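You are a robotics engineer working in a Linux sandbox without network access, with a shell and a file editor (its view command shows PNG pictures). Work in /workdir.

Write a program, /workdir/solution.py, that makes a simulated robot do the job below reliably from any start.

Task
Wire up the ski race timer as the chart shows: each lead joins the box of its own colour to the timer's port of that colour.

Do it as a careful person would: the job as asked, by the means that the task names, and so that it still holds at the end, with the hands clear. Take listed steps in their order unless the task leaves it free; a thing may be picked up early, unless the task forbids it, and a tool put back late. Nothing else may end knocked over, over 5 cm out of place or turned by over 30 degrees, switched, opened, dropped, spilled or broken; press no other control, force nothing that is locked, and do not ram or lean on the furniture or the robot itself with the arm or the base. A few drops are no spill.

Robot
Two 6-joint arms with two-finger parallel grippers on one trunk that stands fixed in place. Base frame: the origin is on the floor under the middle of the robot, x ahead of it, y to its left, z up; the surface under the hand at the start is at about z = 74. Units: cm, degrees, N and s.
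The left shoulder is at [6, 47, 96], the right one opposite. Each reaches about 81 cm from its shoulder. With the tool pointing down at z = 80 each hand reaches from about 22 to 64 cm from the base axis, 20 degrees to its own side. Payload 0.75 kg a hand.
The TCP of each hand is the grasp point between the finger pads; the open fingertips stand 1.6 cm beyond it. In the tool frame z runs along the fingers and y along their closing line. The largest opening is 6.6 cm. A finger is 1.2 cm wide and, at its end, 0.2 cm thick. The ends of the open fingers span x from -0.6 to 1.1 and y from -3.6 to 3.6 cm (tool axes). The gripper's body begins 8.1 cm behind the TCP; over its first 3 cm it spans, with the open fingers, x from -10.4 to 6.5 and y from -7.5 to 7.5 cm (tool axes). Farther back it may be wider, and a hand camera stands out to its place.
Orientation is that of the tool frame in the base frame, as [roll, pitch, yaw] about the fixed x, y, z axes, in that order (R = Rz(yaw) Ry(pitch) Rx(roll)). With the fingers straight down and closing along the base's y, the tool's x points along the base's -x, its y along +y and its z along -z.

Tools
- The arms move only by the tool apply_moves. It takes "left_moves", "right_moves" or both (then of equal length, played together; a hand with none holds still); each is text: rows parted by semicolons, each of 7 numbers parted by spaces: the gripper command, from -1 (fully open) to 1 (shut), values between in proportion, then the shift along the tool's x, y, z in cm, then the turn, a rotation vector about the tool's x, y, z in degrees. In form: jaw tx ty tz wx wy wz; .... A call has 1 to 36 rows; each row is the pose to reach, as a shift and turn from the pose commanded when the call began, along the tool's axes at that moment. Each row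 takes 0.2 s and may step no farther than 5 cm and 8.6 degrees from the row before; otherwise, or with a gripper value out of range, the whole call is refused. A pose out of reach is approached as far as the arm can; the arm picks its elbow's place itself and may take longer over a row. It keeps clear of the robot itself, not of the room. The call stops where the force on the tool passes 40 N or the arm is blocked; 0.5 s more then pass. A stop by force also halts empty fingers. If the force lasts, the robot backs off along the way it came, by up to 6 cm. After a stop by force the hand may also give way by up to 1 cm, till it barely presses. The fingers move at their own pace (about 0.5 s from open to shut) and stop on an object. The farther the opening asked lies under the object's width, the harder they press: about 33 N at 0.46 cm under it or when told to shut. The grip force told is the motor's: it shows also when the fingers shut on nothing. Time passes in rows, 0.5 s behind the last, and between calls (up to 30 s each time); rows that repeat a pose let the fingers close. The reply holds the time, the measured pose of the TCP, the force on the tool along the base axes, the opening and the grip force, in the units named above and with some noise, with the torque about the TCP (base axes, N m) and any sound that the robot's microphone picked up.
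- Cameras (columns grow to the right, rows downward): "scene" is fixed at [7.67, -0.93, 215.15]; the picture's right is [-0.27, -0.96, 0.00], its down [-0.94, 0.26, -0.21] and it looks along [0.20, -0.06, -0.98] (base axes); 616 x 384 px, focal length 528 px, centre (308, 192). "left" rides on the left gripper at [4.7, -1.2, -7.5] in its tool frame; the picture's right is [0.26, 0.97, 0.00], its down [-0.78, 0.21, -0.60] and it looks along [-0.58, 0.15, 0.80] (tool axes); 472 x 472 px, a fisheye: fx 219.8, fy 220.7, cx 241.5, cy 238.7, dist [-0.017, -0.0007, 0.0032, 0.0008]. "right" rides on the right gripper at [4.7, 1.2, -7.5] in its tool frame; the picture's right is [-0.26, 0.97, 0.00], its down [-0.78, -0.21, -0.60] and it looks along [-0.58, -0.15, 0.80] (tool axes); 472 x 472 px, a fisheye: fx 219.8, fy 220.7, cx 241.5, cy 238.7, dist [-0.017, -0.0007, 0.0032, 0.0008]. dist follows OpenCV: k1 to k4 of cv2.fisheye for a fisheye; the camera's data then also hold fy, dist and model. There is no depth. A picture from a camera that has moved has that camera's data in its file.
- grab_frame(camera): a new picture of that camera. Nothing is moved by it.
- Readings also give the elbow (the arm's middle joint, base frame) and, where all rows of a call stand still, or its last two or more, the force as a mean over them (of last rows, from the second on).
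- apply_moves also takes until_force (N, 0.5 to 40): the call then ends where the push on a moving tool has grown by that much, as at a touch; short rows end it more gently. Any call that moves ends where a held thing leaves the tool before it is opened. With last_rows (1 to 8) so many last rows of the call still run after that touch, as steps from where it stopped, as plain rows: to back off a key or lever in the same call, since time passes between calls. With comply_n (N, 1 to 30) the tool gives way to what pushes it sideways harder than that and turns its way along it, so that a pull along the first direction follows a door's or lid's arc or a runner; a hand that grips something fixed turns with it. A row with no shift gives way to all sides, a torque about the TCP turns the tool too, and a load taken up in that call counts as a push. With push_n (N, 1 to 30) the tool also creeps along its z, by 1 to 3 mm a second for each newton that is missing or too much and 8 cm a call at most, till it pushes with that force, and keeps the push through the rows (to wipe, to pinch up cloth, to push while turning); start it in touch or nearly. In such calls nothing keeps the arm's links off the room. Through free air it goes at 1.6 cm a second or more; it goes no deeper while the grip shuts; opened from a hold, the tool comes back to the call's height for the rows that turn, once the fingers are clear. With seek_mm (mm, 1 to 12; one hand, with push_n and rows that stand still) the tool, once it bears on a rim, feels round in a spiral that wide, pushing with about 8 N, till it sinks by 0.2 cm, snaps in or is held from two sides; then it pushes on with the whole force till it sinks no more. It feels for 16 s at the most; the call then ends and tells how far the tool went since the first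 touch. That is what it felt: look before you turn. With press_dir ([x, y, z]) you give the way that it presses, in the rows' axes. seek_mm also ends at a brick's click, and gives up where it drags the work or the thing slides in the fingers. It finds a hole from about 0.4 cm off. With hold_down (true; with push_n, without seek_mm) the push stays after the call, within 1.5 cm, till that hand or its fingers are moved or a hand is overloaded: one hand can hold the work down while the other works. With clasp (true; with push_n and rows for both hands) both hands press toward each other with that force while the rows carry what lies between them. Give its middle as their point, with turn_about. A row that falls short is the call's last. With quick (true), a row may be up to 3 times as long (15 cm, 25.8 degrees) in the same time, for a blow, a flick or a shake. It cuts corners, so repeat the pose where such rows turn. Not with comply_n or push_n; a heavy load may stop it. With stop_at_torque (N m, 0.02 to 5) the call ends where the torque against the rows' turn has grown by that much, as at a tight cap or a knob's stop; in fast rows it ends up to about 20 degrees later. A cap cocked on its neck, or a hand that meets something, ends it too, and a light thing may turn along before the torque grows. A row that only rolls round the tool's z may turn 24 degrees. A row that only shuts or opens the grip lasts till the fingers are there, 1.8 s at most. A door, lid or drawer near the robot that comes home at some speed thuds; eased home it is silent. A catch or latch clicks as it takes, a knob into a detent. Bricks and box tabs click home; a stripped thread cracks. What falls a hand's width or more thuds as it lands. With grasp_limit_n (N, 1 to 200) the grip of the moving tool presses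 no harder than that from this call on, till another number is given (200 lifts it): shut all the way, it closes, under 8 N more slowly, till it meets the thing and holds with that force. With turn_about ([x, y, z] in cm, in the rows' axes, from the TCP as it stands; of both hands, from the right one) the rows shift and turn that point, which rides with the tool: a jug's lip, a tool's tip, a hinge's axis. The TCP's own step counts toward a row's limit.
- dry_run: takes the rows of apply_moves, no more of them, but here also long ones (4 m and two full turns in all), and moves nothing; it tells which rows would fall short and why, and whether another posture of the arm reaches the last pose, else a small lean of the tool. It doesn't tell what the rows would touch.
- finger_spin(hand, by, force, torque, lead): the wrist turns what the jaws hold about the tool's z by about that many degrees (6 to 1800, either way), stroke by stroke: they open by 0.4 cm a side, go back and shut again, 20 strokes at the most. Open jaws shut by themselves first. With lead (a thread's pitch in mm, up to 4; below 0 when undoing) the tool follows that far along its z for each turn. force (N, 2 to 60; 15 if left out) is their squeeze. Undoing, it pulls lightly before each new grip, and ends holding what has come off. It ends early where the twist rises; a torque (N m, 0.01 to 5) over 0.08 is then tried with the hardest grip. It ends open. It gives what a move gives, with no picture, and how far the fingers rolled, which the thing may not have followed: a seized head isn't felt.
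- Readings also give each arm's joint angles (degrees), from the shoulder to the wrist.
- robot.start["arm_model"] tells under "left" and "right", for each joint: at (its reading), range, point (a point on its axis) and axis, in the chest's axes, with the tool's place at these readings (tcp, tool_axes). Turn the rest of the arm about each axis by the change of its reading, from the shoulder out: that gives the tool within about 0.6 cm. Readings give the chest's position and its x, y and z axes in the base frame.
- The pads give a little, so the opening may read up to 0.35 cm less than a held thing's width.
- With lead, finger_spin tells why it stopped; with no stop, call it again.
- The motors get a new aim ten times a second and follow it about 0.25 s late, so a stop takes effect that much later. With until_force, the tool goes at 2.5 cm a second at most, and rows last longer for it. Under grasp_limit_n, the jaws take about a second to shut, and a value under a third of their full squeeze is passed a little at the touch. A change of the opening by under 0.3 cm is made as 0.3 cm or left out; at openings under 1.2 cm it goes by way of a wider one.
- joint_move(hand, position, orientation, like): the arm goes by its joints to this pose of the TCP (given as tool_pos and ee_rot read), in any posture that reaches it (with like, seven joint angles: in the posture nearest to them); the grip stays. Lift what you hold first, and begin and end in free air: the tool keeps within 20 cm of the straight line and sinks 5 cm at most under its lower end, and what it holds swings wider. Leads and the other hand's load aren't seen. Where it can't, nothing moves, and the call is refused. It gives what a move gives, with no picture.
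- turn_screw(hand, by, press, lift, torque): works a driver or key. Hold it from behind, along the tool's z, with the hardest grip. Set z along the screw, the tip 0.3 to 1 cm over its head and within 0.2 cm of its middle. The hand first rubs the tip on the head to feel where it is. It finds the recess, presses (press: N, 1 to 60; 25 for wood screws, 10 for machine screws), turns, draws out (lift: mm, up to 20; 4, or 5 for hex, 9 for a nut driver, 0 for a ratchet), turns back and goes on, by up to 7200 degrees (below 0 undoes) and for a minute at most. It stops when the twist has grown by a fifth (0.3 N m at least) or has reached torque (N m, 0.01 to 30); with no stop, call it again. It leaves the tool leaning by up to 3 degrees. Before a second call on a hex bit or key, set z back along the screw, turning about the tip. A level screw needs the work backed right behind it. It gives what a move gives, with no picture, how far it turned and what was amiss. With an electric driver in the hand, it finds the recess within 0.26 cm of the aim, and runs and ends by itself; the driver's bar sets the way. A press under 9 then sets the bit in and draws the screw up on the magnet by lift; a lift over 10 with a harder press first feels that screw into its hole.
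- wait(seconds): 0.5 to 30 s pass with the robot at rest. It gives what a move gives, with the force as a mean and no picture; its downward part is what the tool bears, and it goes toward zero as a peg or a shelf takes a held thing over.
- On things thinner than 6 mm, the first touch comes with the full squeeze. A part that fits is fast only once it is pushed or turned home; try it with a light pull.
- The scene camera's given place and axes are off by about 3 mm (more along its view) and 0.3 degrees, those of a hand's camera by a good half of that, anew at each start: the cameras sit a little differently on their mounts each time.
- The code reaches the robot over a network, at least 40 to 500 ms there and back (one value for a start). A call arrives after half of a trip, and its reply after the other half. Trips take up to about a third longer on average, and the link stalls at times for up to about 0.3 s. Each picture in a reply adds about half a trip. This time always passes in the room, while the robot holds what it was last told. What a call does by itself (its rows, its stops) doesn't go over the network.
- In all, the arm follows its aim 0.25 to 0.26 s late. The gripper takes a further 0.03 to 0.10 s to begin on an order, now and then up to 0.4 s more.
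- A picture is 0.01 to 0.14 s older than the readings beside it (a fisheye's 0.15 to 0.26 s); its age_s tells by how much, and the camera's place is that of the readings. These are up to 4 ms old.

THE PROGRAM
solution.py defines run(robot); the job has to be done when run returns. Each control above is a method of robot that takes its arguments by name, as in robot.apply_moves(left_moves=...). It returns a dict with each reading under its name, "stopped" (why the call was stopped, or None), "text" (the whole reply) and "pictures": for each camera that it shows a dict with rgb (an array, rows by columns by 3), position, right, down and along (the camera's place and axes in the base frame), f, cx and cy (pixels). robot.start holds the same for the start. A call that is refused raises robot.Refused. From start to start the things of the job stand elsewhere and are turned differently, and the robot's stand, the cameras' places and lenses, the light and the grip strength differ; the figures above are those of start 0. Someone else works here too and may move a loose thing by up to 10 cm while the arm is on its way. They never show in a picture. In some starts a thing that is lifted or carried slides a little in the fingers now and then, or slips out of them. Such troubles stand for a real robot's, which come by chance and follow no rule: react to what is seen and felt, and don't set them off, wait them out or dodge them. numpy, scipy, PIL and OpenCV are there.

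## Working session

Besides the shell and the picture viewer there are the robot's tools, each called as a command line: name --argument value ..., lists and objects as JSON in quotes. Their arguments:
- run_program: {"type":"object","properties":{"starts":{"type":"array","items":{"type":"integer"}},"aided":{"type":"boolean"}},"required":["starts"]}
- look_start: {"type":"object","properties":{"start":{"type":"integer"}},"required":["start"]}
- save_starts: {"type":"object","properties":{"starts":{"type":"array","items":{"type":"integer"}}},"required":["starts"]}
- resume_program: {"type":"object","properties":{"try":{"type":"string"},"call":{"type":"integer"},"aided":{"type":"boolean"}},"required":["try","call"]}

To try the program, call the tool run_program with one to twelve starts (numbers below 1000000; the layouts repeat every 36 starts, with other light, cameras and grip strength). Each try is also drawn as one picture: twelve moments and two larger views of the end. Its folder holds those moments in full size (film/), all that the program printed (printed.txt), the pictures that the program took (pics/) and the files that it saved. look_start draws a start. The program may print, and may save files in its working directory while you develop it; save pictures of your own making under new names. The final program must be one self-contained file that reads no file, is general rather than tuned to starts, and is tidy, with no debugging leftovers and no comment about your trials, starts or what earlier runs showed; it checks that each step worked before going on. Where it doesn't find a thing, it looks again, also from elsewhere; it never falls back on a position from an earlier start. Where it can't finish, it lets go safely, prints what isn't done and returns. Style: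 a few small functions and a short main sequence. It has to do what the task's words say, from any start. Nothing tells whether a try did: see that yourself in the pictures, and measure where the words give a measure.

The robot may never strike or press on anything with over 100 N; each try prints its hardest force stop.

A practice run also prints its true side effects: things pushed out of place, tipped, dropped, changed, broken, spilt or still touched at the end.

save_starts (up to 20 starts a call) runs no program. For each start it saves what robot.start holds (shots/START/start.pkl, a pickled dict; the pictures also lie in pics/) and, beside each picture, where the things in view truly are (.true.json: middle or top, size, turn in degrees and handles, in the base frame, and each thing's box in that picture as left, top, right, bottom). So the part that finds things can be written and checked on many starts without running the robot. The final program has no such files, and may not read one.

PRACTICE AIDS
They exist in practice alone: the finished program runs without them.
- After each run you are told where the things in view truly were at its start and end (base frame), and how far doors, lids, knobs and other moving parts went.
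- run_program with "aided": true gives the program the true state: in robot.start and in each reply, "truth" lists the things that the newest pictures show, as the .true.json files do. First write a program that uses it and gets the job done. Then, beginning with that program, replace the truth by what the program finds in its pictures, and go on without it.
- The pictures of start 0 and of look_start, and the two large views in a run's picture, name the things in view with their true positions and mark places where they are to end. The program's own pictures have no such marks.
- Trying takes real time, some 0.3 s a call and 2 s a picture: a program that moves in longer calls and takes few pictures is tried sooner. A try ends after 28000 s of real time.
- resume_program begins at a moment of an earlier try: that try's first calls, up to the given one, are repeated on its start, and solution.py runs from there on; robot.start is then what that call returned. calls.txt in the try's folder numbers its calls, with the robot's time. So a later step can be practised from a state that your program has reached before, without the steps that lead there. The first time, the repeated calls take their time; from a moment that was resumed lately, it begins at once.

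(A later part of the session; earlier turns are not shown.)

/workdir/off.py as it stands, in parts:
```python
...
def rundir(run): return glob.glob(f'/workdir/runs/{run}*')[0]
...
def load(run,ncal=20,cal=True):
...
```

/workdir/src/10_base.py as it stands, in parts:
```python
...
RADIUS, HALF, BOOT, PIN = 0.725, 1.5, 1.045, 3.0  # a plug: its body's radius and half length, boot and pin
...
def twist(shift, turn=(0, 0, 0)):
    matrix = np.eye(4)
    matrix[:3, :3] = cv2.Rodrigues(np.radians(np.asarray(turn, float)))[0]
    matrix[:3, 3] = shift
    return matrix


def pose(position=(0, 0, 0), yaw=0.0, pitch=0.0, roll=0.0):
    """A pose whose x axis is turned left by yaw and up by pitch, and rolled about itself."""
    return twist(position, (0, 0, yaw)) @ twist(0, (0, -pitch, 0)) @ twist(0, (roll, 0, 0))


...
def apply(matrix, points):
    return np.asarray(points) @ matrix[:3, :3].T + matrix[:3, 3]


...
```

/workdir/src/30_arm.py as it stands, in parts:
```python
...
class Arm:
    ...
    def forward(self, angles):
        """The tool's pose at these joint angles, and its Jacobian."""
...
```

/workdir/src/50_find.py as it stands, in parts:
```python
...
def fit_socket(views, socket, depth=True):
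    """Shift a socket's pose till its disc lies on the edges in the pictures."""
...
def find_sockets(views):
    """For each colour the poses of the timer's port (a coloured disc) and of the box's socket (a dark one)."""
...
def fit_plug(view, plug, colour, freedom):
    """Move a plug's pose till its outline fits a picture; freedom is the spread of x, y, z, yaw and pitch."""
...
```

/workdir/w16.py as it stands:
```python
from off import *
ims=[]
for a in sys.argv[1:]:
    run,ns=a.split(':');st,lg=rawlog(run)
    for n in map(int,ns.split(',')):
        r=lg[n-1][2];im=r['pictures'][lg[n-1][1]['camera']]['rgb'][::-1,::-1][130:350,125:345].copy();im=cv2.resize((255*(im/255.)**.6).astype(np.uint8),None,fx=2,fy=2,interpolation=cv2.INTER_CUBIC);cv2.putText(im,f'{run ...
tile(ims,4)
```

View /workdir/v/a.png

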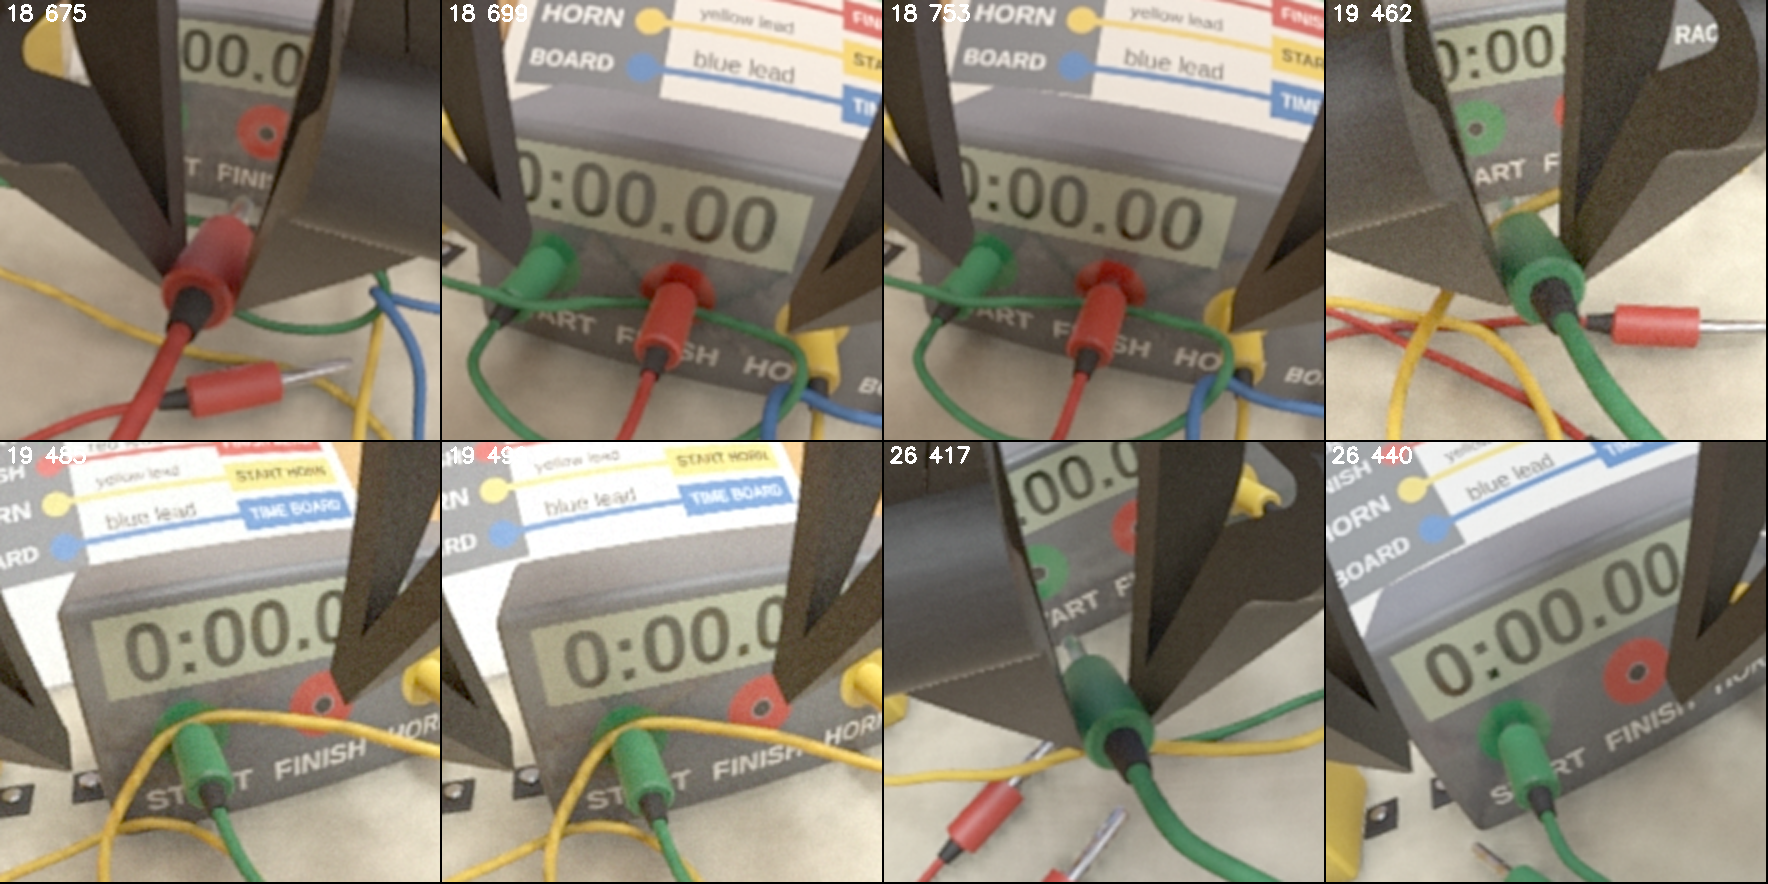

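```bash
cd /workdir; cat > w17.py <<'E'
from off import *
import re
def dbg(*a): pass
out=[]
for run in sys.argv[1:]:
    arms,views,lg=load(run);txt=open(rundir(run)+'/dbg.txt').read()
    f=rundir(run)+'/sock.pkl'
    if not os.path.exists(f): pickle.dump(find_sockets(views[:20]),open(f,'wb'))
    socks=pickle.load(open(f,'rb'))
    for m in re.finditer(r'seated (\d+) ([\d.]+) ([\d.]+)',txt):
        n=int(m[1]);v=[v for v in views if v.n==n][0]
        key=min(socks,key=lambda k:abs(socks[k][1,3]-apply(v.pose,(0,0,10))[1]))
        tcp=v.arm.forward(v.angles+v.arm.error[:6])[0]@twist((0,0,6.5));key=min(socks,key=lambda k:abs(socks[k][1,3]-tcp[1,3]))
        tr=[t['centre'] for t in lg[n-1][2]['truth'] if key[0] in t['name'] and 'plug' in t['name'] and 'centre' in t and abs(t['centre'][2]-78.5)<.3 and abs(t['centre'][1]-socks[key][1,3])<2]
        if not tr: continue
        home=round((tr[0][0]-3.47)/5)*5+3.47
        s2=fit_socket([v],socks[key],depth=False)
        p,fit=fit_plug(v,s2@pose((-HALF-.3,0,0)),key[0],np.array([1,.02,.02,.3,.3]))
        p3,_=fit_plug(v,s2@pose((-HALF-.3,0,0)),key[0],np.array([1,.1,.1,1,1]))
        out.append((run[:3]+run[-2:],n,key[0][0]+key[1][0],tr[0][0]-home,float(m[3])-3,(inv(s2)@p)[0,3]+HALF,(inv(s2)@p3)[0,3]+HALF))
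pickle.dump(out,open(f'v/depth{sys.argv[1][:3]}.pkl','wb'))
E
(python3 w17.py 029_start{18,19,23,24,25,26,28,29} > /dev/null &  python3 w17.py 030_start{18,19,20,21,22,26,27,28} >/dev/null; wait); python3 - <<'E'
import pickle,numpy as np
o=pickle.load(open('/workdir/v/depth029.pkl','rb'))+pickle.load(open('/workdir/v/depth030.pkl','rb'))
a=np.array([r[3:] for r in o]);print(len(a))
e=a[:,1:]-a[:,:1];print('mean',e.mean(0).round(3),'sd',e.std(0).round(3));print(np.percentile(e,[0,2,10,50,90,98,100],axis=0).round(2))
for r in o:
    if r[3]<-.1: print(r[:3],np.round(r[3:],2))
E
```

```text
235
mean [-0.049 -0.006 -0.024] sd [0.09  0.079 0.081]
[[-0.49 -0.6  -0.52]
 [-0.2  -0.11 -0.16]
 [-0.16 -0.07 -0.11]
 [-0.05 -0.01 -0.02]
 [ 0.06  0.07  0.06]
 [ 0.13  0.13  0.12]
 [ 0.17  0.3   0.29]]
('02918', 110, 'gp') [-0.27 -0.35 -0.29 -0.3 ]
('02918', 714, 'bp') [-0.27 -0.3  -0.27 -0.27]
('02924', 434, 'yp') [-0.47 -0.36 -0.38 -0.39]
('02926', 89, 'gp') [-0.97 -1.05 -0.99 -0.99]
('02928', 695, 'gb') [-0.77 -0.68 -0.7  -0.69]
('02929', 441, 'yp') [-0.27 -0.31 -0.27 -0.29]
('02929', 458, 'yp') [-0.27 -0.28 -0.27 -0.24]
('02929', 475, 'yp') [-0.27 -0.39 -0.33 -0.34]
('02929', 491, 'yp') [-0.77 -0.89 -0.85 -0.85]
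('02929', 926, 'yp') [-0.37 -0.42 -0.32 -0.33]
('02929', 1102, 'yp') [-0.37 -0.45 -0.33 -0.33]
('02929', 1110, 'bb') [-1.77 -1.69 -1.75 -1.73]
('02929', 1383, 'yp') [-0.37 -0.46 -0.39 -0.38]
('02929', 1399, 'yp') [-0.27 -0.36 -0.27 -0.29]
('02929', 1406, 'bb') [-0.37 -0.33 -0.31 -0.34]
('03018', 191, 'bp') [-0.57 -0.68 -0.57 -0.59]
('03018', 699, 'rp') [-0.27 -0.37 -0.28 -0.32]
('03018', 718, 'rp') [-0.27 -0.35 -0.32 -0.34]
('03018', 737, 'rp') [-0.27 -0.33 -0.3  -0.3 ]
('03018', 753, 'rp') [-0.57 -0.71 -0.67 -0.69]
('03019', 485, 'gp') [-0.27 -0.26 -0.23 -0.24]
('03019', 499, 'gp') [-0.27 -0.35 -0.26 -0.28]
('03026', 188, 'bp') [-0.47 -0.47 -0.43 -0.42]
('03026', 440, 'gp') [-0.57 -0.64 -0.6  -0.61]
('03026', 459, 'gp') [-0.17 -0.22 -0.19 -0.2 ]
```

```bash
cd /workdir; python3 - <<'E'
import pickle,numpy as np
o=pickle.load(open('/workdir/v/depth029.pkl','rb'))+pickle.load(open('/workdir/v/depth030.pkl','rb'))
for r in o:
    if abs(r[5]-r[3])>.13: print(r[:3],np.round(r[3:],2))
E
python3 w16.py 029_start19:1093,1085 029_start29:1406 2>&1 | tail -1; grep -h 'seated' runs/029_start19/dbg.txt | tail -9
```

```text
('02919', 1073, 'bb') [0.03 0.14 0.33 0.31]
('02919', 1105, 'bb') [0.03 0.17 0.26 0.32]
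('02926', 897, 'bb') [0.03 0.18 0.16 0.17]
('02928', 687, 'bb') [-0.07  0.03  0.09  0.05]
('03021', 400, 'gp') [ 0.03 -0.46 -0.57 -0.49]
('03021', 417, 'gp') [ 0.03 -0.41 -0.48 -0.42]
('03026', 339, 'yb') [-0.07 -0.02  0.07  0.03]
('03028', 336, 'gp') [-0.07 -0.01  0.08  0.08]
  seated 1073 0.3 3.14 [-1.36 -0.01  0.01] [ 0.   -0.12  0.25]
  seated 1077 0.41 3.0 [-1.5   0.07 -0.  ] [-0.   -0.02 -0.5 ]
  seated 1081 0.45 2.9 [-1.6  -0.05  0.03] [ 0.   -0.36  0.27]
  seated 1085 0.44 2.97 [-1.53  0.05 -0.01] [ 0.    0.38 -0.25]
  seated 1089 0.41 2.84 [-1.66  0.03  0.03] [-0.    0.09  0.09]
  seated 1093 0.43 3.0 [-1.5   0.08 -0.02] [ 0.    0.21 -0.1 ]
  seated 1097 0.42 2.88 [-1.62  0.04  0.05] [ 0.   -0.23  0.07]
  seated 1101 0.42 2.88 [-1.62  0.05 -0.02] [ 0.    0.08 -0.6 ]
  seated 1105 0.25 3.17 [-1.33  0.05  0.  ] [ 0.   -1.05  0.05]
```

```bash
cd /workdir && ls && wc -l src/*.py && cat build.sh && cat exp.py
```

```text
build.sh
caltest.py
exp.py
exp1.py
exp10.py
exp11.py
exp12.py
exp2.py
exp3.py
exp4.py
exp5.py
exp6.py
exp7.py
exp8.py
exp9.py
face.py
fitkin.py
geo.py
kin.py
layout.py
m2.py
m3.py
maps.py
mont.py
off.py
old
ortho.py
pics
pics.py
rep.sh
runs
sceneortho.py
sfm.py
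shots
show.py
solution.py
src
start0
t1.py
t2.py
t3.py
t4.py
t5.py
t6.py
tri.py
u1.py
u2.py
u3.py
u4.py
v
w1.py
w10.py
w11.py
w12.py
w13.py
w14.py
w15.py
w16.py
w17.py
w2.py
w3.py
w4.py
w5.py
w6.py
w7.py
w8.py
w9.py
z1.py
z2.py
z3.py
z4.py
z5.py
   93 src/10_base.py
   72 src/20_view.py
  160 src/30_arm.py
   69 src/40_cal.py
  122 src/50_find.py
  227 src/60_plan.py
  257 src/70_act.py
   91 src/80_main.py
   57 src/99_dev.py
 1148 total
#!/bin/bash
# build.sh [replay-run call] : development build;  build.sh final : the final program
cd /workdir
if [ "$1" = final ]; then cat src/[1-8]*.py | grep -v '^ *dbg(' > solution.py; python3 -c "import solution"; exit; fi
{ cat src/[1-8]*.py $EXTRA; if [ -n "$1" ]; then echo "_REPLAY=('$(ls -d /workdir/runs/$1*)',$2)"; else echo "_REPLAY=None"; fi; cat src/99_dev.py; } > solution.py
python3 -c "import solution"

def run(robot):
    arms = [Arm(robot, "left"), Arm(robot, "right")]
    keys = [("yellow","port"),("blue","port"),("blue","box"),("yellow","box"),("green","port"),("green","box"),("red","port"),("red","box")]
    bench = explore(arms)
    dbg("cal", arms[0].error, arms[1].error, "height", bench.height)
    for key in keys:
        if ncall(robot) < 1000: connect(arms, bench, key)
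    look_around(arms, bench, 0)
    dbg("##", ("end", "end"), ncall(robot), "")
    print("undone", [key for key in keys if not bench.filled.get(key)])
```

```bash
cd /workdir && cat src/10_base.py src/20_view.py src/30_arm.py
```

```text
"""Wire up the ski race timer: each lead joins the box of its colour to the timer's port of that colour.

Lengths are in cm, angles in degrees, poses are 4 x 4 matrices in the base frame. A plug's pose has its
origin in the middle of the coloured body and its x axis along the pin; a socket's x axis points into it.
"""
import collections
import contextlib
import functools
import itertools

import cv2
import numpy as np
from numpy.linalg import inv, norm, solve
from scipy.ndimage import gaussian_filter, map_coordinates
from scipy.optimize import minimize
from scipy.spatial.transform import Rotation
from scipy.stats import siegelslopes

COLOURS = ("green", "red", "yellow", "blue")
HUES = np.array([(-0.7, 1, -0.3), (1, -0.6, -0.4), (0.6, 0.4, -1), (-0.7, -0.3, 1)]) * [[1.6], [0.85], [0.75], [0.8]]
TABLE, EDGE = 74.0, 21.3                         # the table's height, until it is measured, and its near edge
SOCKET_HEIGHT, DISC = 4.5, 1.45                  # a socket over the table, the radius of the disc round it
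RADIUS, HALF, BOOT, PIN = 0.725, 1.5, 1.045, 3.0  # a plug: its body's radius and half length, boot and pin
OPEN, AJAR = 6.6, 2.5                            # openings of the fingers
LEAN = 30                                        # of the fingers, out of the vertical toward a held plug's pin
JOINTS = [0, 1, 3, 4, 5, 6]                      # the joints that move, among the seven that are read
STIFFNESS = np.array([2.4, 4.5, 4.5, 1.4, 3, 1])  # of these joints, N m for a degree


class Trouble(Exception):
    """A step did not work."""


class Absent(Trouble):
    """A thing is not where it was seen."""


class Covered(Trouble):
    """A cord lies across a plug."""


# ---------------------------------------------------------------- geometry

def twist(shift, turn=(0, 0, 0)):
    matrix = np.eye(4)
    matrix[:3, :3] = cv2.Rodrigues(np.radians(np.asarray(turn, float)))[0]
    matrix[:3, 3] = shift
    return matrix


def pose(position=(0, 0, 0), yaw=0.0, pitch=0.0, roll=0.0):
    """A pose whose x axis is turned left by yaw and up by pitch, and rolled about itself."""
    return twist(position, (0, 0, yaw)) @ twist(0, (0, -pitch, 0)) @ twist(0, (roll, 0, 0))


def tool_pose(position=(0, 0, 0), yaw=0.0, lean=0.0, roll=0.0):
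    """The tool with its camera facing yaw and its fingers leaning that way out of the vertical."""
    return pose(position, yaw, roll=roll) @ pose(pitch=lean) @ np.diag([-1.0, 1, -1, 1])


def turn_of(matrix):
    return Rotation.from_matrix(matrix[:3, :3]).as_rotvec(degrees=True)


def yaw_of(matrix):
    return np.degrees(np.arctan2(matrix[1, 0], matrix[0, 0]))


def distance(one, other):
    return norm((one - other)[:3, 3])


def apply(matrix, points):
    return np.asarray(points) @ matrix[:3, :3].T + matrix[:3, 3]


def grid(*ranges):
    return np.squeeze(np.stack(np.meshgrid(*ranges, indexing="ij"), -1))


def between(start, end):
    """Poses from start to end, without the start, no farther apart than a row may step."""
    shift, turn = end[:3, 3] - start[:3, 3], turn_of(inv(start) @ end)
    count = int(max(norm(shift) / 4.5, norm(turn) / 8)) + 1
    return [twist(shift * k / count) @ start @ twist(0, turn * k / count) for k in range(1, count + 1)]


def climb(score, steps):
    """The values near zero that give the highest score, searched with these first steps."""
    simplex = np.r_[np.zeros((1, len(steps))), np.eye(len(steps))]
    options = {"initial_simplex": simplex, "xatol": 0.02, "fatol": 1.0}
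    return minimize(lambda x: -score(x * steps), simplex[0], method="Nelder-Mead", options=options).x * steps


# ---------------------------------------------------------------- pictures

class View:
    """A hand camera's picture, with the posture it was taken in."""

    def __init__(self, arm, picture):
        self.arm, self.rgb, self.angles = arm, picture["rgb"], arm.angles()
        self.read = twist(picture["position"], turn_of(np.c_[picture["right"], picture["down"], picture["along"]]))
        self.centre = np.array([picture["cx"], picture["cy"]])
        self.focal = np.array([picture["f"], picture["fy"]])
        self.lens = [*picture["dist"][::-1], 1]
        self.pose = self.corrected(arm.error)

    def corrected(self, error):
        """The camera's pose, given the errors of the joints' readings and of the camera's mount."""
        change = self.arm.forward(self.angles + error[:6])[0] @ inv(self.arm.forward(self.angles)[0])
        return change @ self.read @ twist(error[6:9], error[9:])

    def pixels(self, points):
        local = apply(inv(self.pose), points)
        radius = np.hypot(local[..., 0], local[..., 1]) + 1e-9
        angle = np.arctan2(radius, local[..., 2])
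        return self.centre + self.focal * local[..., :2] * (angle * np.polyval(self.lens, angle ** 2) / radius)[..., None]

    def rays(self, pixels):
        """Directions in the camera's own axes."""
        flat = (pixels - self.centre) / self.focal
        angle = radius = norm(flat, axis=-1) + 1e-9
        for _ in range(6):
            angle = radius / np.polyval(self.lens, angle ** 2)
        return np.concatenate([flat * (np.sin(angle) / radius)[..., None], np.cos(angle)[..., None]], -1)

    def sample(self, image, points):
        """What an image of this view holds at a grid of points in the room."""
        return cv2.remap(image, self.pixels(points).astype(np.float32), None, cv2.INTER_LINEAR)

    def soft(self):
        return cv2.GaussianBlur(self.rgb.astype(np.float32), (0, 0), 0.7)

    def tints(self):
        """How strongly each pixel shows each of the colours, and, in a last layer, how dark it is."""
        light = cv2.medianBlur(self.rgb, 71)[..., 1:2] / self.arm.white[1]
        r, g, b = np.moveaxis(self.soft / self.arm.white / light.clip(0.7, 1.1), 2, 0)
        return np.dstack([5.5 * (g - np.maximum(r, b)), 2 * (r - np.maximum(g, b)) - 0.1, 2.3 * (np.minimum(r, g) - 1.15 * b),
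                          2.2 * (b - np.maximum(r, g)), 1.5 - 2.2 * np.max([r, g, b], axis=0)]).clip(0, 1).astype(np.float32)

    def across(self, image, curves, reach):
        """By how much an image changes from the right to the left of curves in the room."""
        pixels = self.pixels(curves)
        along = np.gradient(pixels, axis=-2)
        normal = reach * along[..., ::-1] * (1, -1) / norm(along, axis=-1, keepdims=True)
        where = np.moveaxis(np.array([pixels + normal, pixels - normal])[..., ::-1], -1, 0)
        left, right = np.stack([map_coordinates(layer, where, order=1) for layer in np.moveaxis(image, 2, 0)], -1)
        return left - right

    def sharpness(self, curves, reach):
        """How well curves in the room lie on edges of the picture."""
        return np.sqrt(norm(self.across(self.soft, curves, reach), axis=-1) + 3).mean()


def mosaic(views, points, normal):
    """The tints of a plane, given as a grid of points, put together from the views that see it best."""
    total, weights = 0, 1e-12
    for view in views:
        ray = view.pose[:3, 3] - points
        weight = view.sample(view.arm.unhidden, points) * np.maximum(ray @ normal, 0) / norm(ray, axis=-1) ** 4
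        total, weights = total + view.sample(view.tints, points) * weight[..., None], weights + weight
    return (total / weights[..., None]).astype(np.float32)


# ---------------------------------------------------------------- the arms

class Arm:
    """One arm. It is given true poses and works out the commands that take it there."""

    def __init__(self, robot, hand):
        model, chest = robot.start["arm_model"][hand], np.array(robot.start["chest position"])
        self.robot, self.hand, self.reply = robot, hand, robot.start
        self.side = 1 if hand == "left" else -1
        self.zero, self.limits = np.array(model["at"])[JOINTS], np.array(model["range"])[JOINTS]
        self.points, self.axes = np.array(model["point"])[JOINTS] + chest, np.array(model["axis"])[JOINTS]
        self.axes /= norm(self.axes, axis=1, keepdims=True)
        self.rest = twist(model["tcp"] + chest, turn_of(np.array(model["tool_axes"]).T))
        self.error = np.zeros(12)                # of the six joints' readings, then of the camera's mount
        self.trail = np.zeros((2, 6))            # how far each joint trails its aim, turning back and forward
        self.command, self.unhidden, self.white = self.reading(), None, None
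        self.opening, self.astray = OPEN, True   # astray: the commanded pose is known only roughly
        self.snaps = 0                           # how many have been heard

    def forward(self, angles):
        """The tool's pose at these joint angles, and its Jacobian."""
        matrix, axes, points = np.eye(4), [], []
        for axis, point, angle in zip(self.axes, self.points, angles - self.zero):
            axes.append(matrix[:3, :3] @ axis)
            points.append(apply(matrix, point))
            matrix = matrix @ twist(point, axis * angle) @ twist(-point)
        matrix = matrix @ self.rest
        return matrix, np.r_[np.cross(axes, matrix[:3, 3] - points).T, np.transpose(axes)]

    def inverse(self, target, angles):
        """The joint angles for a pose, searched from the given ones; None if it is out of reach."""
        for _ in range(30):
            matrix, jacobian = self.forward(angles)
            miss = np.r_[target[:3, 3] - matrix[:3, 3], np.radians(turn_of(target @ inv(matrix)))]
            step = np.degrees(solve(jacobian, miss))
            angles = angles + step / max(1, abs(step).max() / 40)
            if abs(step).max() < 0.02:
                return angles
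        return None

    def posture(self, target, spare=4):
        """The joint readings for a true pose, elbow and wrist bent with degrees to spare; None if there are none."""
        wrist = apply(target @ inv(self.rest), self.points[4]) - self.points[1]
        if norm(wrist) > 59.1 - 0.15 * spare:
            return None
        heading = -np.degrees(np.arctan2(wrist[1], wrist[0]))
        angles = self.inverse(target, np.array([heading, 15, 100, 0, 55, heading + yaw_of(-target)]))
        if angles is None:
            return None
        if angles[4] < 0:
            angles += (0, 0, 0, 180, -2 * angles[4], 180)
        angles = (angles + 180) % 360 - 180 - self.error[:6]
        free = np.min([angles - self.limits[:, 0], self.limits[:, 1] - angles]) > 2 + spare
        return angles if free and angles[4] > 10 + spare and abs(angles[3]) < 156 - 4 * spare else None

    def reach(self, target):
        angles = self.posture(target, spare=0)
        if angles is None:
            raise Trouble(f"the {self.hand} arm cannot reach a pose")
        return angles

    def reading(self):
        turn = Rotation.from_euler("xyz", self.reply[self.hand + "_ee_rot"], degrees=True)
        return twist(self.reply[self.hand + "_tool_pos"], turn.as_rotvec(degrees=True))

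    def angles(self):
        coarse = np.array(self.reply[self.hand + "_joint angles"])[JOINTS]
        fine = self.inverse(self.reading(), coarse)
        return coarse if fine is None or abs(fine - coarse).max() > 2 else fine

    def pose(self):
        return self.forward(self.angles() + self.error[:6])[0]

    def width(self):
        return self.reply[self.hand + "_width"]

    def look(self):
        return View(self, self.robot.grab_frame(camera=self.hand)["pictures"][self.hand])

    def play(self, aims):
        """Send joint aims as rows, and tell whether they all ran."""
        commands = [self.command]
        for aim in aims:
            commands += between(commands[-1], self.forward(aim)[0])
        for first in range(1, len(commands), 36):
            steps = [inv(self.command) @ command for command in commands[first:first + 36]]
            rows = [(1 - 2 * self.opening / OPEN, *step[:3, 3], *turn_of(step)) for step in steps]
            text = ";".join(" ".join(f"{value:.4f}" for value in row) for row in rows)
            self.reply = self.robot.apply_moves(**{self.hand + "_moves": text})
            self.command = self.command @ steps[-1]
            self.snaps += "snap" in self.reply["text"]
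            if self.reply["stopped"] or "out of reach" in self.reply["text"]:
                self.command, self.astray = self.forward(self.angles() + self.trail.mean(0))[0], True
                return False
        return True

    def jump(self, target):
        """Go to a pose in free air, whatever was commanded before."""
        angles = self.reach(target)
        command = self.forward(angles)[0]
        turn = Rotation.from_matrix(command[:3, :3]).as_euler("xyz", degrees=True)
        try:
            self.reply = self.robot.joint_move(hand=self.hand, position=command[:3, 3].tolist(),
                                               orientation=turn.tolist(), like=np.insert(angles, 2, 0).tolist())
            self.command, self.astray = command, False
        except self.robot.Refused:
            self.move(target)

    def way(self, start, end, step):
        """Joint angles from one posture to another that take the TCP along a straight line."""
        first, last = self.forward(start)[0][:3, 3], self.forward(end)[0][:3, 3]
        count = int(max(norm(last - first) / step, abs(end - start).max() / (2.2 * step))) + 1
        for part in np.arange(1, count + 1) / count:
            angles = start + part * (end - start)
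            for _ in range(4):
                matrix, jacobian = self.forward(angles)
                angles[:3] += np.degrees(solve(jacobian[:3, :3], first + part * (last - first) - matrix[:3, 3]))
            yield angles

    def lag(self):
        angles = self.angles()
        aim = self.inverse(self.command, angles)
        return np.zeros(6) if aim is None else aim - angles

    def move(self, *targets, step=3.0, learn=True):
        """Go through poses, aiming each joint ahead by as much as it has been seen to trail."""
        path, aims, lag = [self.angles()], [], self.lag()
        for target in targets:
            for angles in self.way(path[-1], self.reach(target), step):
                turn = angles - path[-1]
                lag = np.where(abs(turn) > 0.1, np.where(turn > 0, self.trail[1], self.trail[0]), lag)
                path.append(angles)
                aims.append(angles + lag)
        if not self.play(aims + aims[-1:]):
            raise Trouble(f"the {self.hand} arm did not get to its goal")
        if learn and not self.astray:
            moved = (self.angles() - path[max(len(path) - 3, 0)]) * np.sign(turn)
            for joint in np.nonzero((moved > 0.15) & (abs(turn) > 0.1))[0]:
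                side = int(turn[joint] > 0)
                self.trail[side, joint] += 0.7 * (self.lag()[joint].clip(-3.5, 1.5) - self.trail[side, joint])

    def press(self, target, axes, forces, rolls=0):
        """Press at a pose with one force after another: each soft joint is aimed ahead by what its share takes."""
        angles = self.reach(target)
        jacobian = self.forward(angles)[1]
        onward = solve(jacobian, np.r_[axes[:3, 0], 0, 0, 0]) > 0
        leads = np.array(forces) @ axes[:3, :3].T @ jacobian[:3] / 100 / STIFFNESS
        leads *= min(1, 7 / abs(leads).max())
        leads[:, 5] += rolls
        self.play(angles + np.where(onward, self.trail[1], self.trail[0]) + leads)

    def relax(self):
        """Stay, but stop pressing on anything."""
        self.play([self.angles() + self.trail.mean(0)] * 2)

    def grip(self, opening):
        self.opening = opening
        self.play([self.angles() + self.lag()] * 3)
```

```bash
cd /workdir && cat src/40_cal.py src/50_find.py
```

```text
# ---------------------------------------------------------------- calibration

SURVEY = (  # x, y, z, yaw, lean and roll of the left hand; the right one mirrors them
    (36, 20, 99, 0, 0, 0), (36, 18, 94, -80, 25, 0), (37, 14, 92, -45, 35, 12), (38, 8, 92, -10, 30, -12),
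    (34, 4, 88, 0, 30, 0), (33, 14, 88, 15, 25, 15), (35, 24, 88, -20, 22, -10), (33, 33, 90, 10, 10, 0),
    (36, 38, 94, -35, 25, 10), (34, 30, 100, -15, 15, 0))
PARK = (31, 38, 101, 0, 0, 0)


def station(arm, x, y, z, yaw, lean, roll):
    return tool_pose((x, arm.side * y, z), arm.side * yaw, lean, arm.side * roll)


def survey(arm, attempt):
    """Take pictures from many postures; learn from them what the gripper hides and what white looks like."""
    views = []
    for place in SURVEY:
        arm.move(twist((-attempt, 0, 1.5 * attempt)) @ station(arm, *place))
        views.append(arm.look())
    arm.move(station(arm, *PARK))
    brightness = np.percentile([view.soft.max(2) for view in views], 80, axis=0)
    arm.unhidden = cv2.erode((brightness > 0.5 * np.percentile(brightness, 85)).astype(np.uint8), np.ones((9, 9)))
    table = grid(np.arange(24, 42, 0.5), np.arange(-35, 35, 0.5), TABLE)
    seen = [view.sample(view.rgb, table)[view.sample(arm.unhidden, table) > 0] for view in views]
    arm.white = np.median(np.concatenate(seen), axis=0)
    return views


def matches(views):
    """Rays to the same details of the room in pairs of views: indices i, j and rays a, b."""
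    sift, found, pairs = cv2.SIFT_create(1200, contrastThreshold=0.012), [], []
    for view in views:
        points, codes = sift.detectAndCompute(cv2.cvtColor(view.rgb, cv2.COLOR_RGB2GRAY), view.arm.unhidden)
        found.append((view.rays(np.array([p.pt for p in points]) - 0.25), np.sqrt(codes / codes.sum(1, keepdims=True))))
    for i, j in itertools.combinations(range(len(views)), 2):
        likeness = found[i][1] @ found[j][1].T
        best, (second, first) = likeness.argmax(1), np.partition(likeness, -2, 1)[:, -2:].T
        sure = np.nonzero((likeness.argmax(0)[best] == np.arange(len(best))) & (1 - first < 0.55 * (1 - second)))[0]
        if len(sure) >= 15:
            pairs += [(i, j, found[i][0][k], found[j][0][best[k]]) for k in sure[:150]]
    return [np.array(column) for column in zip(*pairs)]


def calibrate(arms, views):
    """Find the errors of joint readings and camera mounts that make matching rays meet."""
    i, j, a, b = matches(views)

    def misses(errors):
        cameras = np.array([view.corrected(errors.reshape(2, 12)[arms.index(view.arm)]) for view in views])
        ray_a, ray_b = np.einsum("nij,nj->ni", cameras[i, :3, :3], a), np.einsum("nij,nj->ni", cameras[j, :3, :3], b)
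        base = cameras[i, :3, 3] - cameras[j, :3, 3]
        normal_a, normal_b = np.cross(base, ray_a), np.cross(base, ray_b)
        return views[0].focal[0] * (normal_a * ray_b).sum(1) / np.sqrt((normal_a ** 2 + normal_b ** 2).sum(1) + 1e-6)

    errors, spread = np.zeros(24), np.tile([1.2, 0.6, 0.6, 2, 2, 2] + [0.2] * 6, 2)
    for tolerance in (15, 15, 10, 6, 4, 2, 1, 1, 0.6, 0.6, 0.6, 0.6):
        miss = misses(errors)
        weight = 1 / np.hypot(1, miss / tolerance) / max(tolerance, 1)
        slope = np.array([(misses(errors + 1e-4 * unit) - miss) / 1e-4 * weight for unit in np.eye(24)])
        errors -= solve(slope @ slope.T + np.diag(spread ** -2.0), slope @ (miss * weight) + errors / spread ** 2)
    dbg("quality", np.mean(abs(miss) < 1))
    if np.mean(abs(miss) < 1) < 0.25:
        raise Trouble("the pictures do not agree with each other")
    for arm, error in zip(arms, errors.reshape(2, 12)):
        arm.error = error
    for view in views:
        view.pose = view.corrected(view.arm.error)


# ---------------------------------------------------------------- finding sockets and plugs

def rim(socket):
    """The edge of the disc round a socket."""
    angle = np.linspace(0, 2 * np.pi, 36, endpoint=False)
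    return apply(socket, DISC * np.c_[0 * angle, np.cos(angle), np.sin(angle)])


def fit_socket(views, socket, depth=True):
    """Shift a socket's pose till its disc lies on the edges in the pictures."""
    for reach in (2, 1):
        def score(shift):
            return sum(view.sharpness(rim(socket @ twist(shift * (depth, 1, 1))), reach) for view in views)
        socket = socket @ twist(climb(score, np.full(3, 0.06 * reach)) * (depth, 1, 1))
    return socket


def facing(views, socket):
    """The views that show a socket's disc largest."""
    clear = [view for view in views if view.sample(view.arm.unhidden, rim(socket)[None]).all()]
    return sorted(clear, key=lambda view: -np.ptp(view.pixels(rim(socket)), axis=0).prod())[:8]


def find_sockets(views):
    """For each colour the poses of the timer's port (a coloured disc) and of the box's socket (a dark one)."""
    xs, ys, zs = np.arange(38, 62, 0.5), np.arange(-56, 56, 0.25), TABLE + np.arange(1, 8.5, 0.25)
    radius = norm(grid(*[np.arange(-2.25, 2.3, 0.25)] * 2), axis=-1)
    disc, ring = (radius > 0.4) & (radius < 1.3), (radius > 1.6) & (radius < 2.2)
    kernel = disc / disc.sum() - ring / ring.sum()
    scores = np.array([cv2.filter2D(mosaic(views, grid(x, ys, zs), (-1, 0, 0)), -1, kernel)[:, 8:-8] for x in xs])
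    sockets = {}
    for (layer, colour), (kind, sign) in itertools.product(enumerate(COLOURS), (("port", 1), ("box", -1))):
        i, j, k = np.unravel_index(np.argmax(sign * scores[..., layer]), scores.shape[:3])
        socket = pose((xs[i], ys[j], zs[k + 8]))
        sockets[colour, kind] = fit_socket(facing(views, socket), socket)
    return lined_up(views, sockets)


def lined_up(views, sockets):
    """The sockets, turned to face out of their row; one that is found a little off the row is fitted again in it."""
    xs, ys, zs = np.transpose([socket[:3, 3] for socket in sockets.values()])
    slope, offset = siegelslopes(xs, ys)
    for key, x, y, z in zip(sockets, xs, ys, zs):
        in_row = pose((offset + slope * y, y, np.median(zs)), -np.degrees(slope))
        sockets[key], off = pose((x, y, z), yaw_of(in_row)), norm(in_row[:3, 3] - (x, y, z))
        if off > 3:
            raise Trouble(f"the socket of the {key[0]} {key[1]} is not found")
        if off > 0.35:
            sockets[key] = fit_socket(facing(views, in_row), in_row, depth=False)
    return sockets


def patch(layer, yaw, back, front, right, left):
    """For each 0.2 cm cell of a map, the mean over a rectangle given in the axes of a plug lying there."""
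    along, aside, _ = np.moveaxis(apply(pose(yaw=-yaw), grid(*[np.arange(-25, 26) * 0.2] * 2, 0)), 2, 0)
    inside = (along > back) & (along < front) & (aside > right) & (aside < left)
    return cv2.filter2D(layer, -1, inside / inside.sum(), borderType=cv2.BORDER_CONSTANT)


def find_plugs(tints, points, colour):
    """The likeliest plugs of a colour in a map of the table, as scores from 0 to 1 and poses."""
    tint, dark, scores = tints[..., COLOURS.index(colour)], tints[..., -1], []
    for yaw in range(0, 360, 10):
        body = np.minimum(patch(tint, yaw, -1.3, 1.3, 0.1, 0.65), patch(tint, yaw, -1.3, 1.3, -0.65, -0.1))
        flank = np.minimum(patch(tint, yaw, -1.3, 1.3, 0.95, 1.5), patch(tint, yaw, -1.3, 1.3, -1.5, -0.95))
        boot, cord = patch(dark - tint / 2, yaw, -2.4, -1.65, -0.35, 0.35), patch(tint, yaw, -4.2, -2.8, -0.4, 0.4)
        pin = patch(dark / 2 + tint, yaw, 1.8, 4, -0.4, 0.4)
        scores.append((body - flank).clip(0) * (0.8 + 0.5 * (boot + cord - pin)))
    best, yaws, plugs = np.max(scores, axis=0), 10 * np.argmax(scores, axis=0), []
    for _ in range(4):
        cell = np.unravel_index(best.argmax(), best.shape)
        plugs.append((best[cell], pose(points[cell], yaws[cell])))
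        local = apply(inv(plugs[-1][1]), points)
        best[np.hypot(local[..., 0] / 3.2, local[..., 1] / 1.4) < 1] = 0
    return plugs


def beside(tints, points, plug, back, front):
    """How clearly a map shows a cord close beside a plug, between two places along the plug."""
    along, aside, _ = np.moveaxis(apply(inv(plug), points), 2, 0)
    return tints[(along > back) & (along < front) & (abs(abs(aside) - 1.25) < 0.2), :-1].max(initial=0)


def find_cords(tints, points, colour):
    """Poses along the cords of a colour in a map of the table, where they run straight with nothing beside them."""
    tint, clutter, scores = tints[..., COLOURS.index(colour)], tints[..., :-1].max(2), []
    for yaw in range(0, 180, 10):
        core = np.minimum(patch(tint, yaw, -1.5, 0, -0.25, 0.25), patch(tint, yaw, 0, 1.5, -0.25, 0.25))
        scores.append(core - 2 * (patch(clutter, yaw, -1.2, 1.2, 0.65, 1.8) + patch(clutter, yaw, -1.2, 1.2, -1.8, -0.65)))
    best, yaws, cords = np.max(scores, axis=0), 10 * np.argmax(scores, axis=0), []
    while best.max() > 0.08:
        cell = np.unravel_index(best.argmax(), best.shape)
        cords.append(pose(points[cell], yaws[cell]))
        best[norm(points - points[cell], axis=-1) < 1.5] = 0
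    return cords


def outline(view, plug):
    """The edges of a plug's coloured parts as a view from behind sees them, each with the colour on its left."""
    eye, part = apply(inv(plug), view.pose[:3, 3]), np.linspace(-1, 1, 9)
    up, side = np.arctan2(eye[2], eye[1]), np.arccos(RADIUS / max(norm(eye[1:]), RADIUS))
    end, edge = HALF - 0.04, RADIUS - 0.02
    curves = [(1.3 * part, RADIUS, side), (-1.3 * part, RADIUS, -side), (end, edge, -1.2 * part),
              (-end, edge, 2.0 - 0.3 * part), (-end, edge, -2.0 - 0.3 * part),
              (-HALF, 0.43, 1.5 * part), (-HALF - BOOT, 0.26, -0.9 * part)]
    return apply(plug, [np.stack(np.broadcast_arrays(x, r * np.cos(up + a), r * np.sin(up + a)), -1) for x, r, a in curves])


def fit_plug(view, plug, colour, freedom):
    """Move a plug's pose till its outline fits a picture; freedom is the spread of x, y, z, yaw and pitch."""
    image = (view.soft / view.arm.white @ HUES[COLOURS.index(colour)])[..., None]

    def score(change, reach):
        edges = view.across(image, outline(view, plug @ pose(change[:3], *change[3:])), reach)
        return np.sqrt(np.maximum(edges + 0.01, 0)).mean() - 0.002 * norm(change / freedom) ** 2

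    tries = np.random.default_rng(0).normal(size=(500, 5)) * freedom * np.linspace(0, 1, 500)[:, None]
    change = max(tries, key=lambda change: score(change, 5))
    for reach in (4, 2, 1):
        change = change + climb(lambda step: score(change + step, reach), reach * np.array([0.04, 0.03, 0.03, 0.6, 0.8]))
    return plug @ pose(change[:3], *change[3:]), score(change, 2)
```

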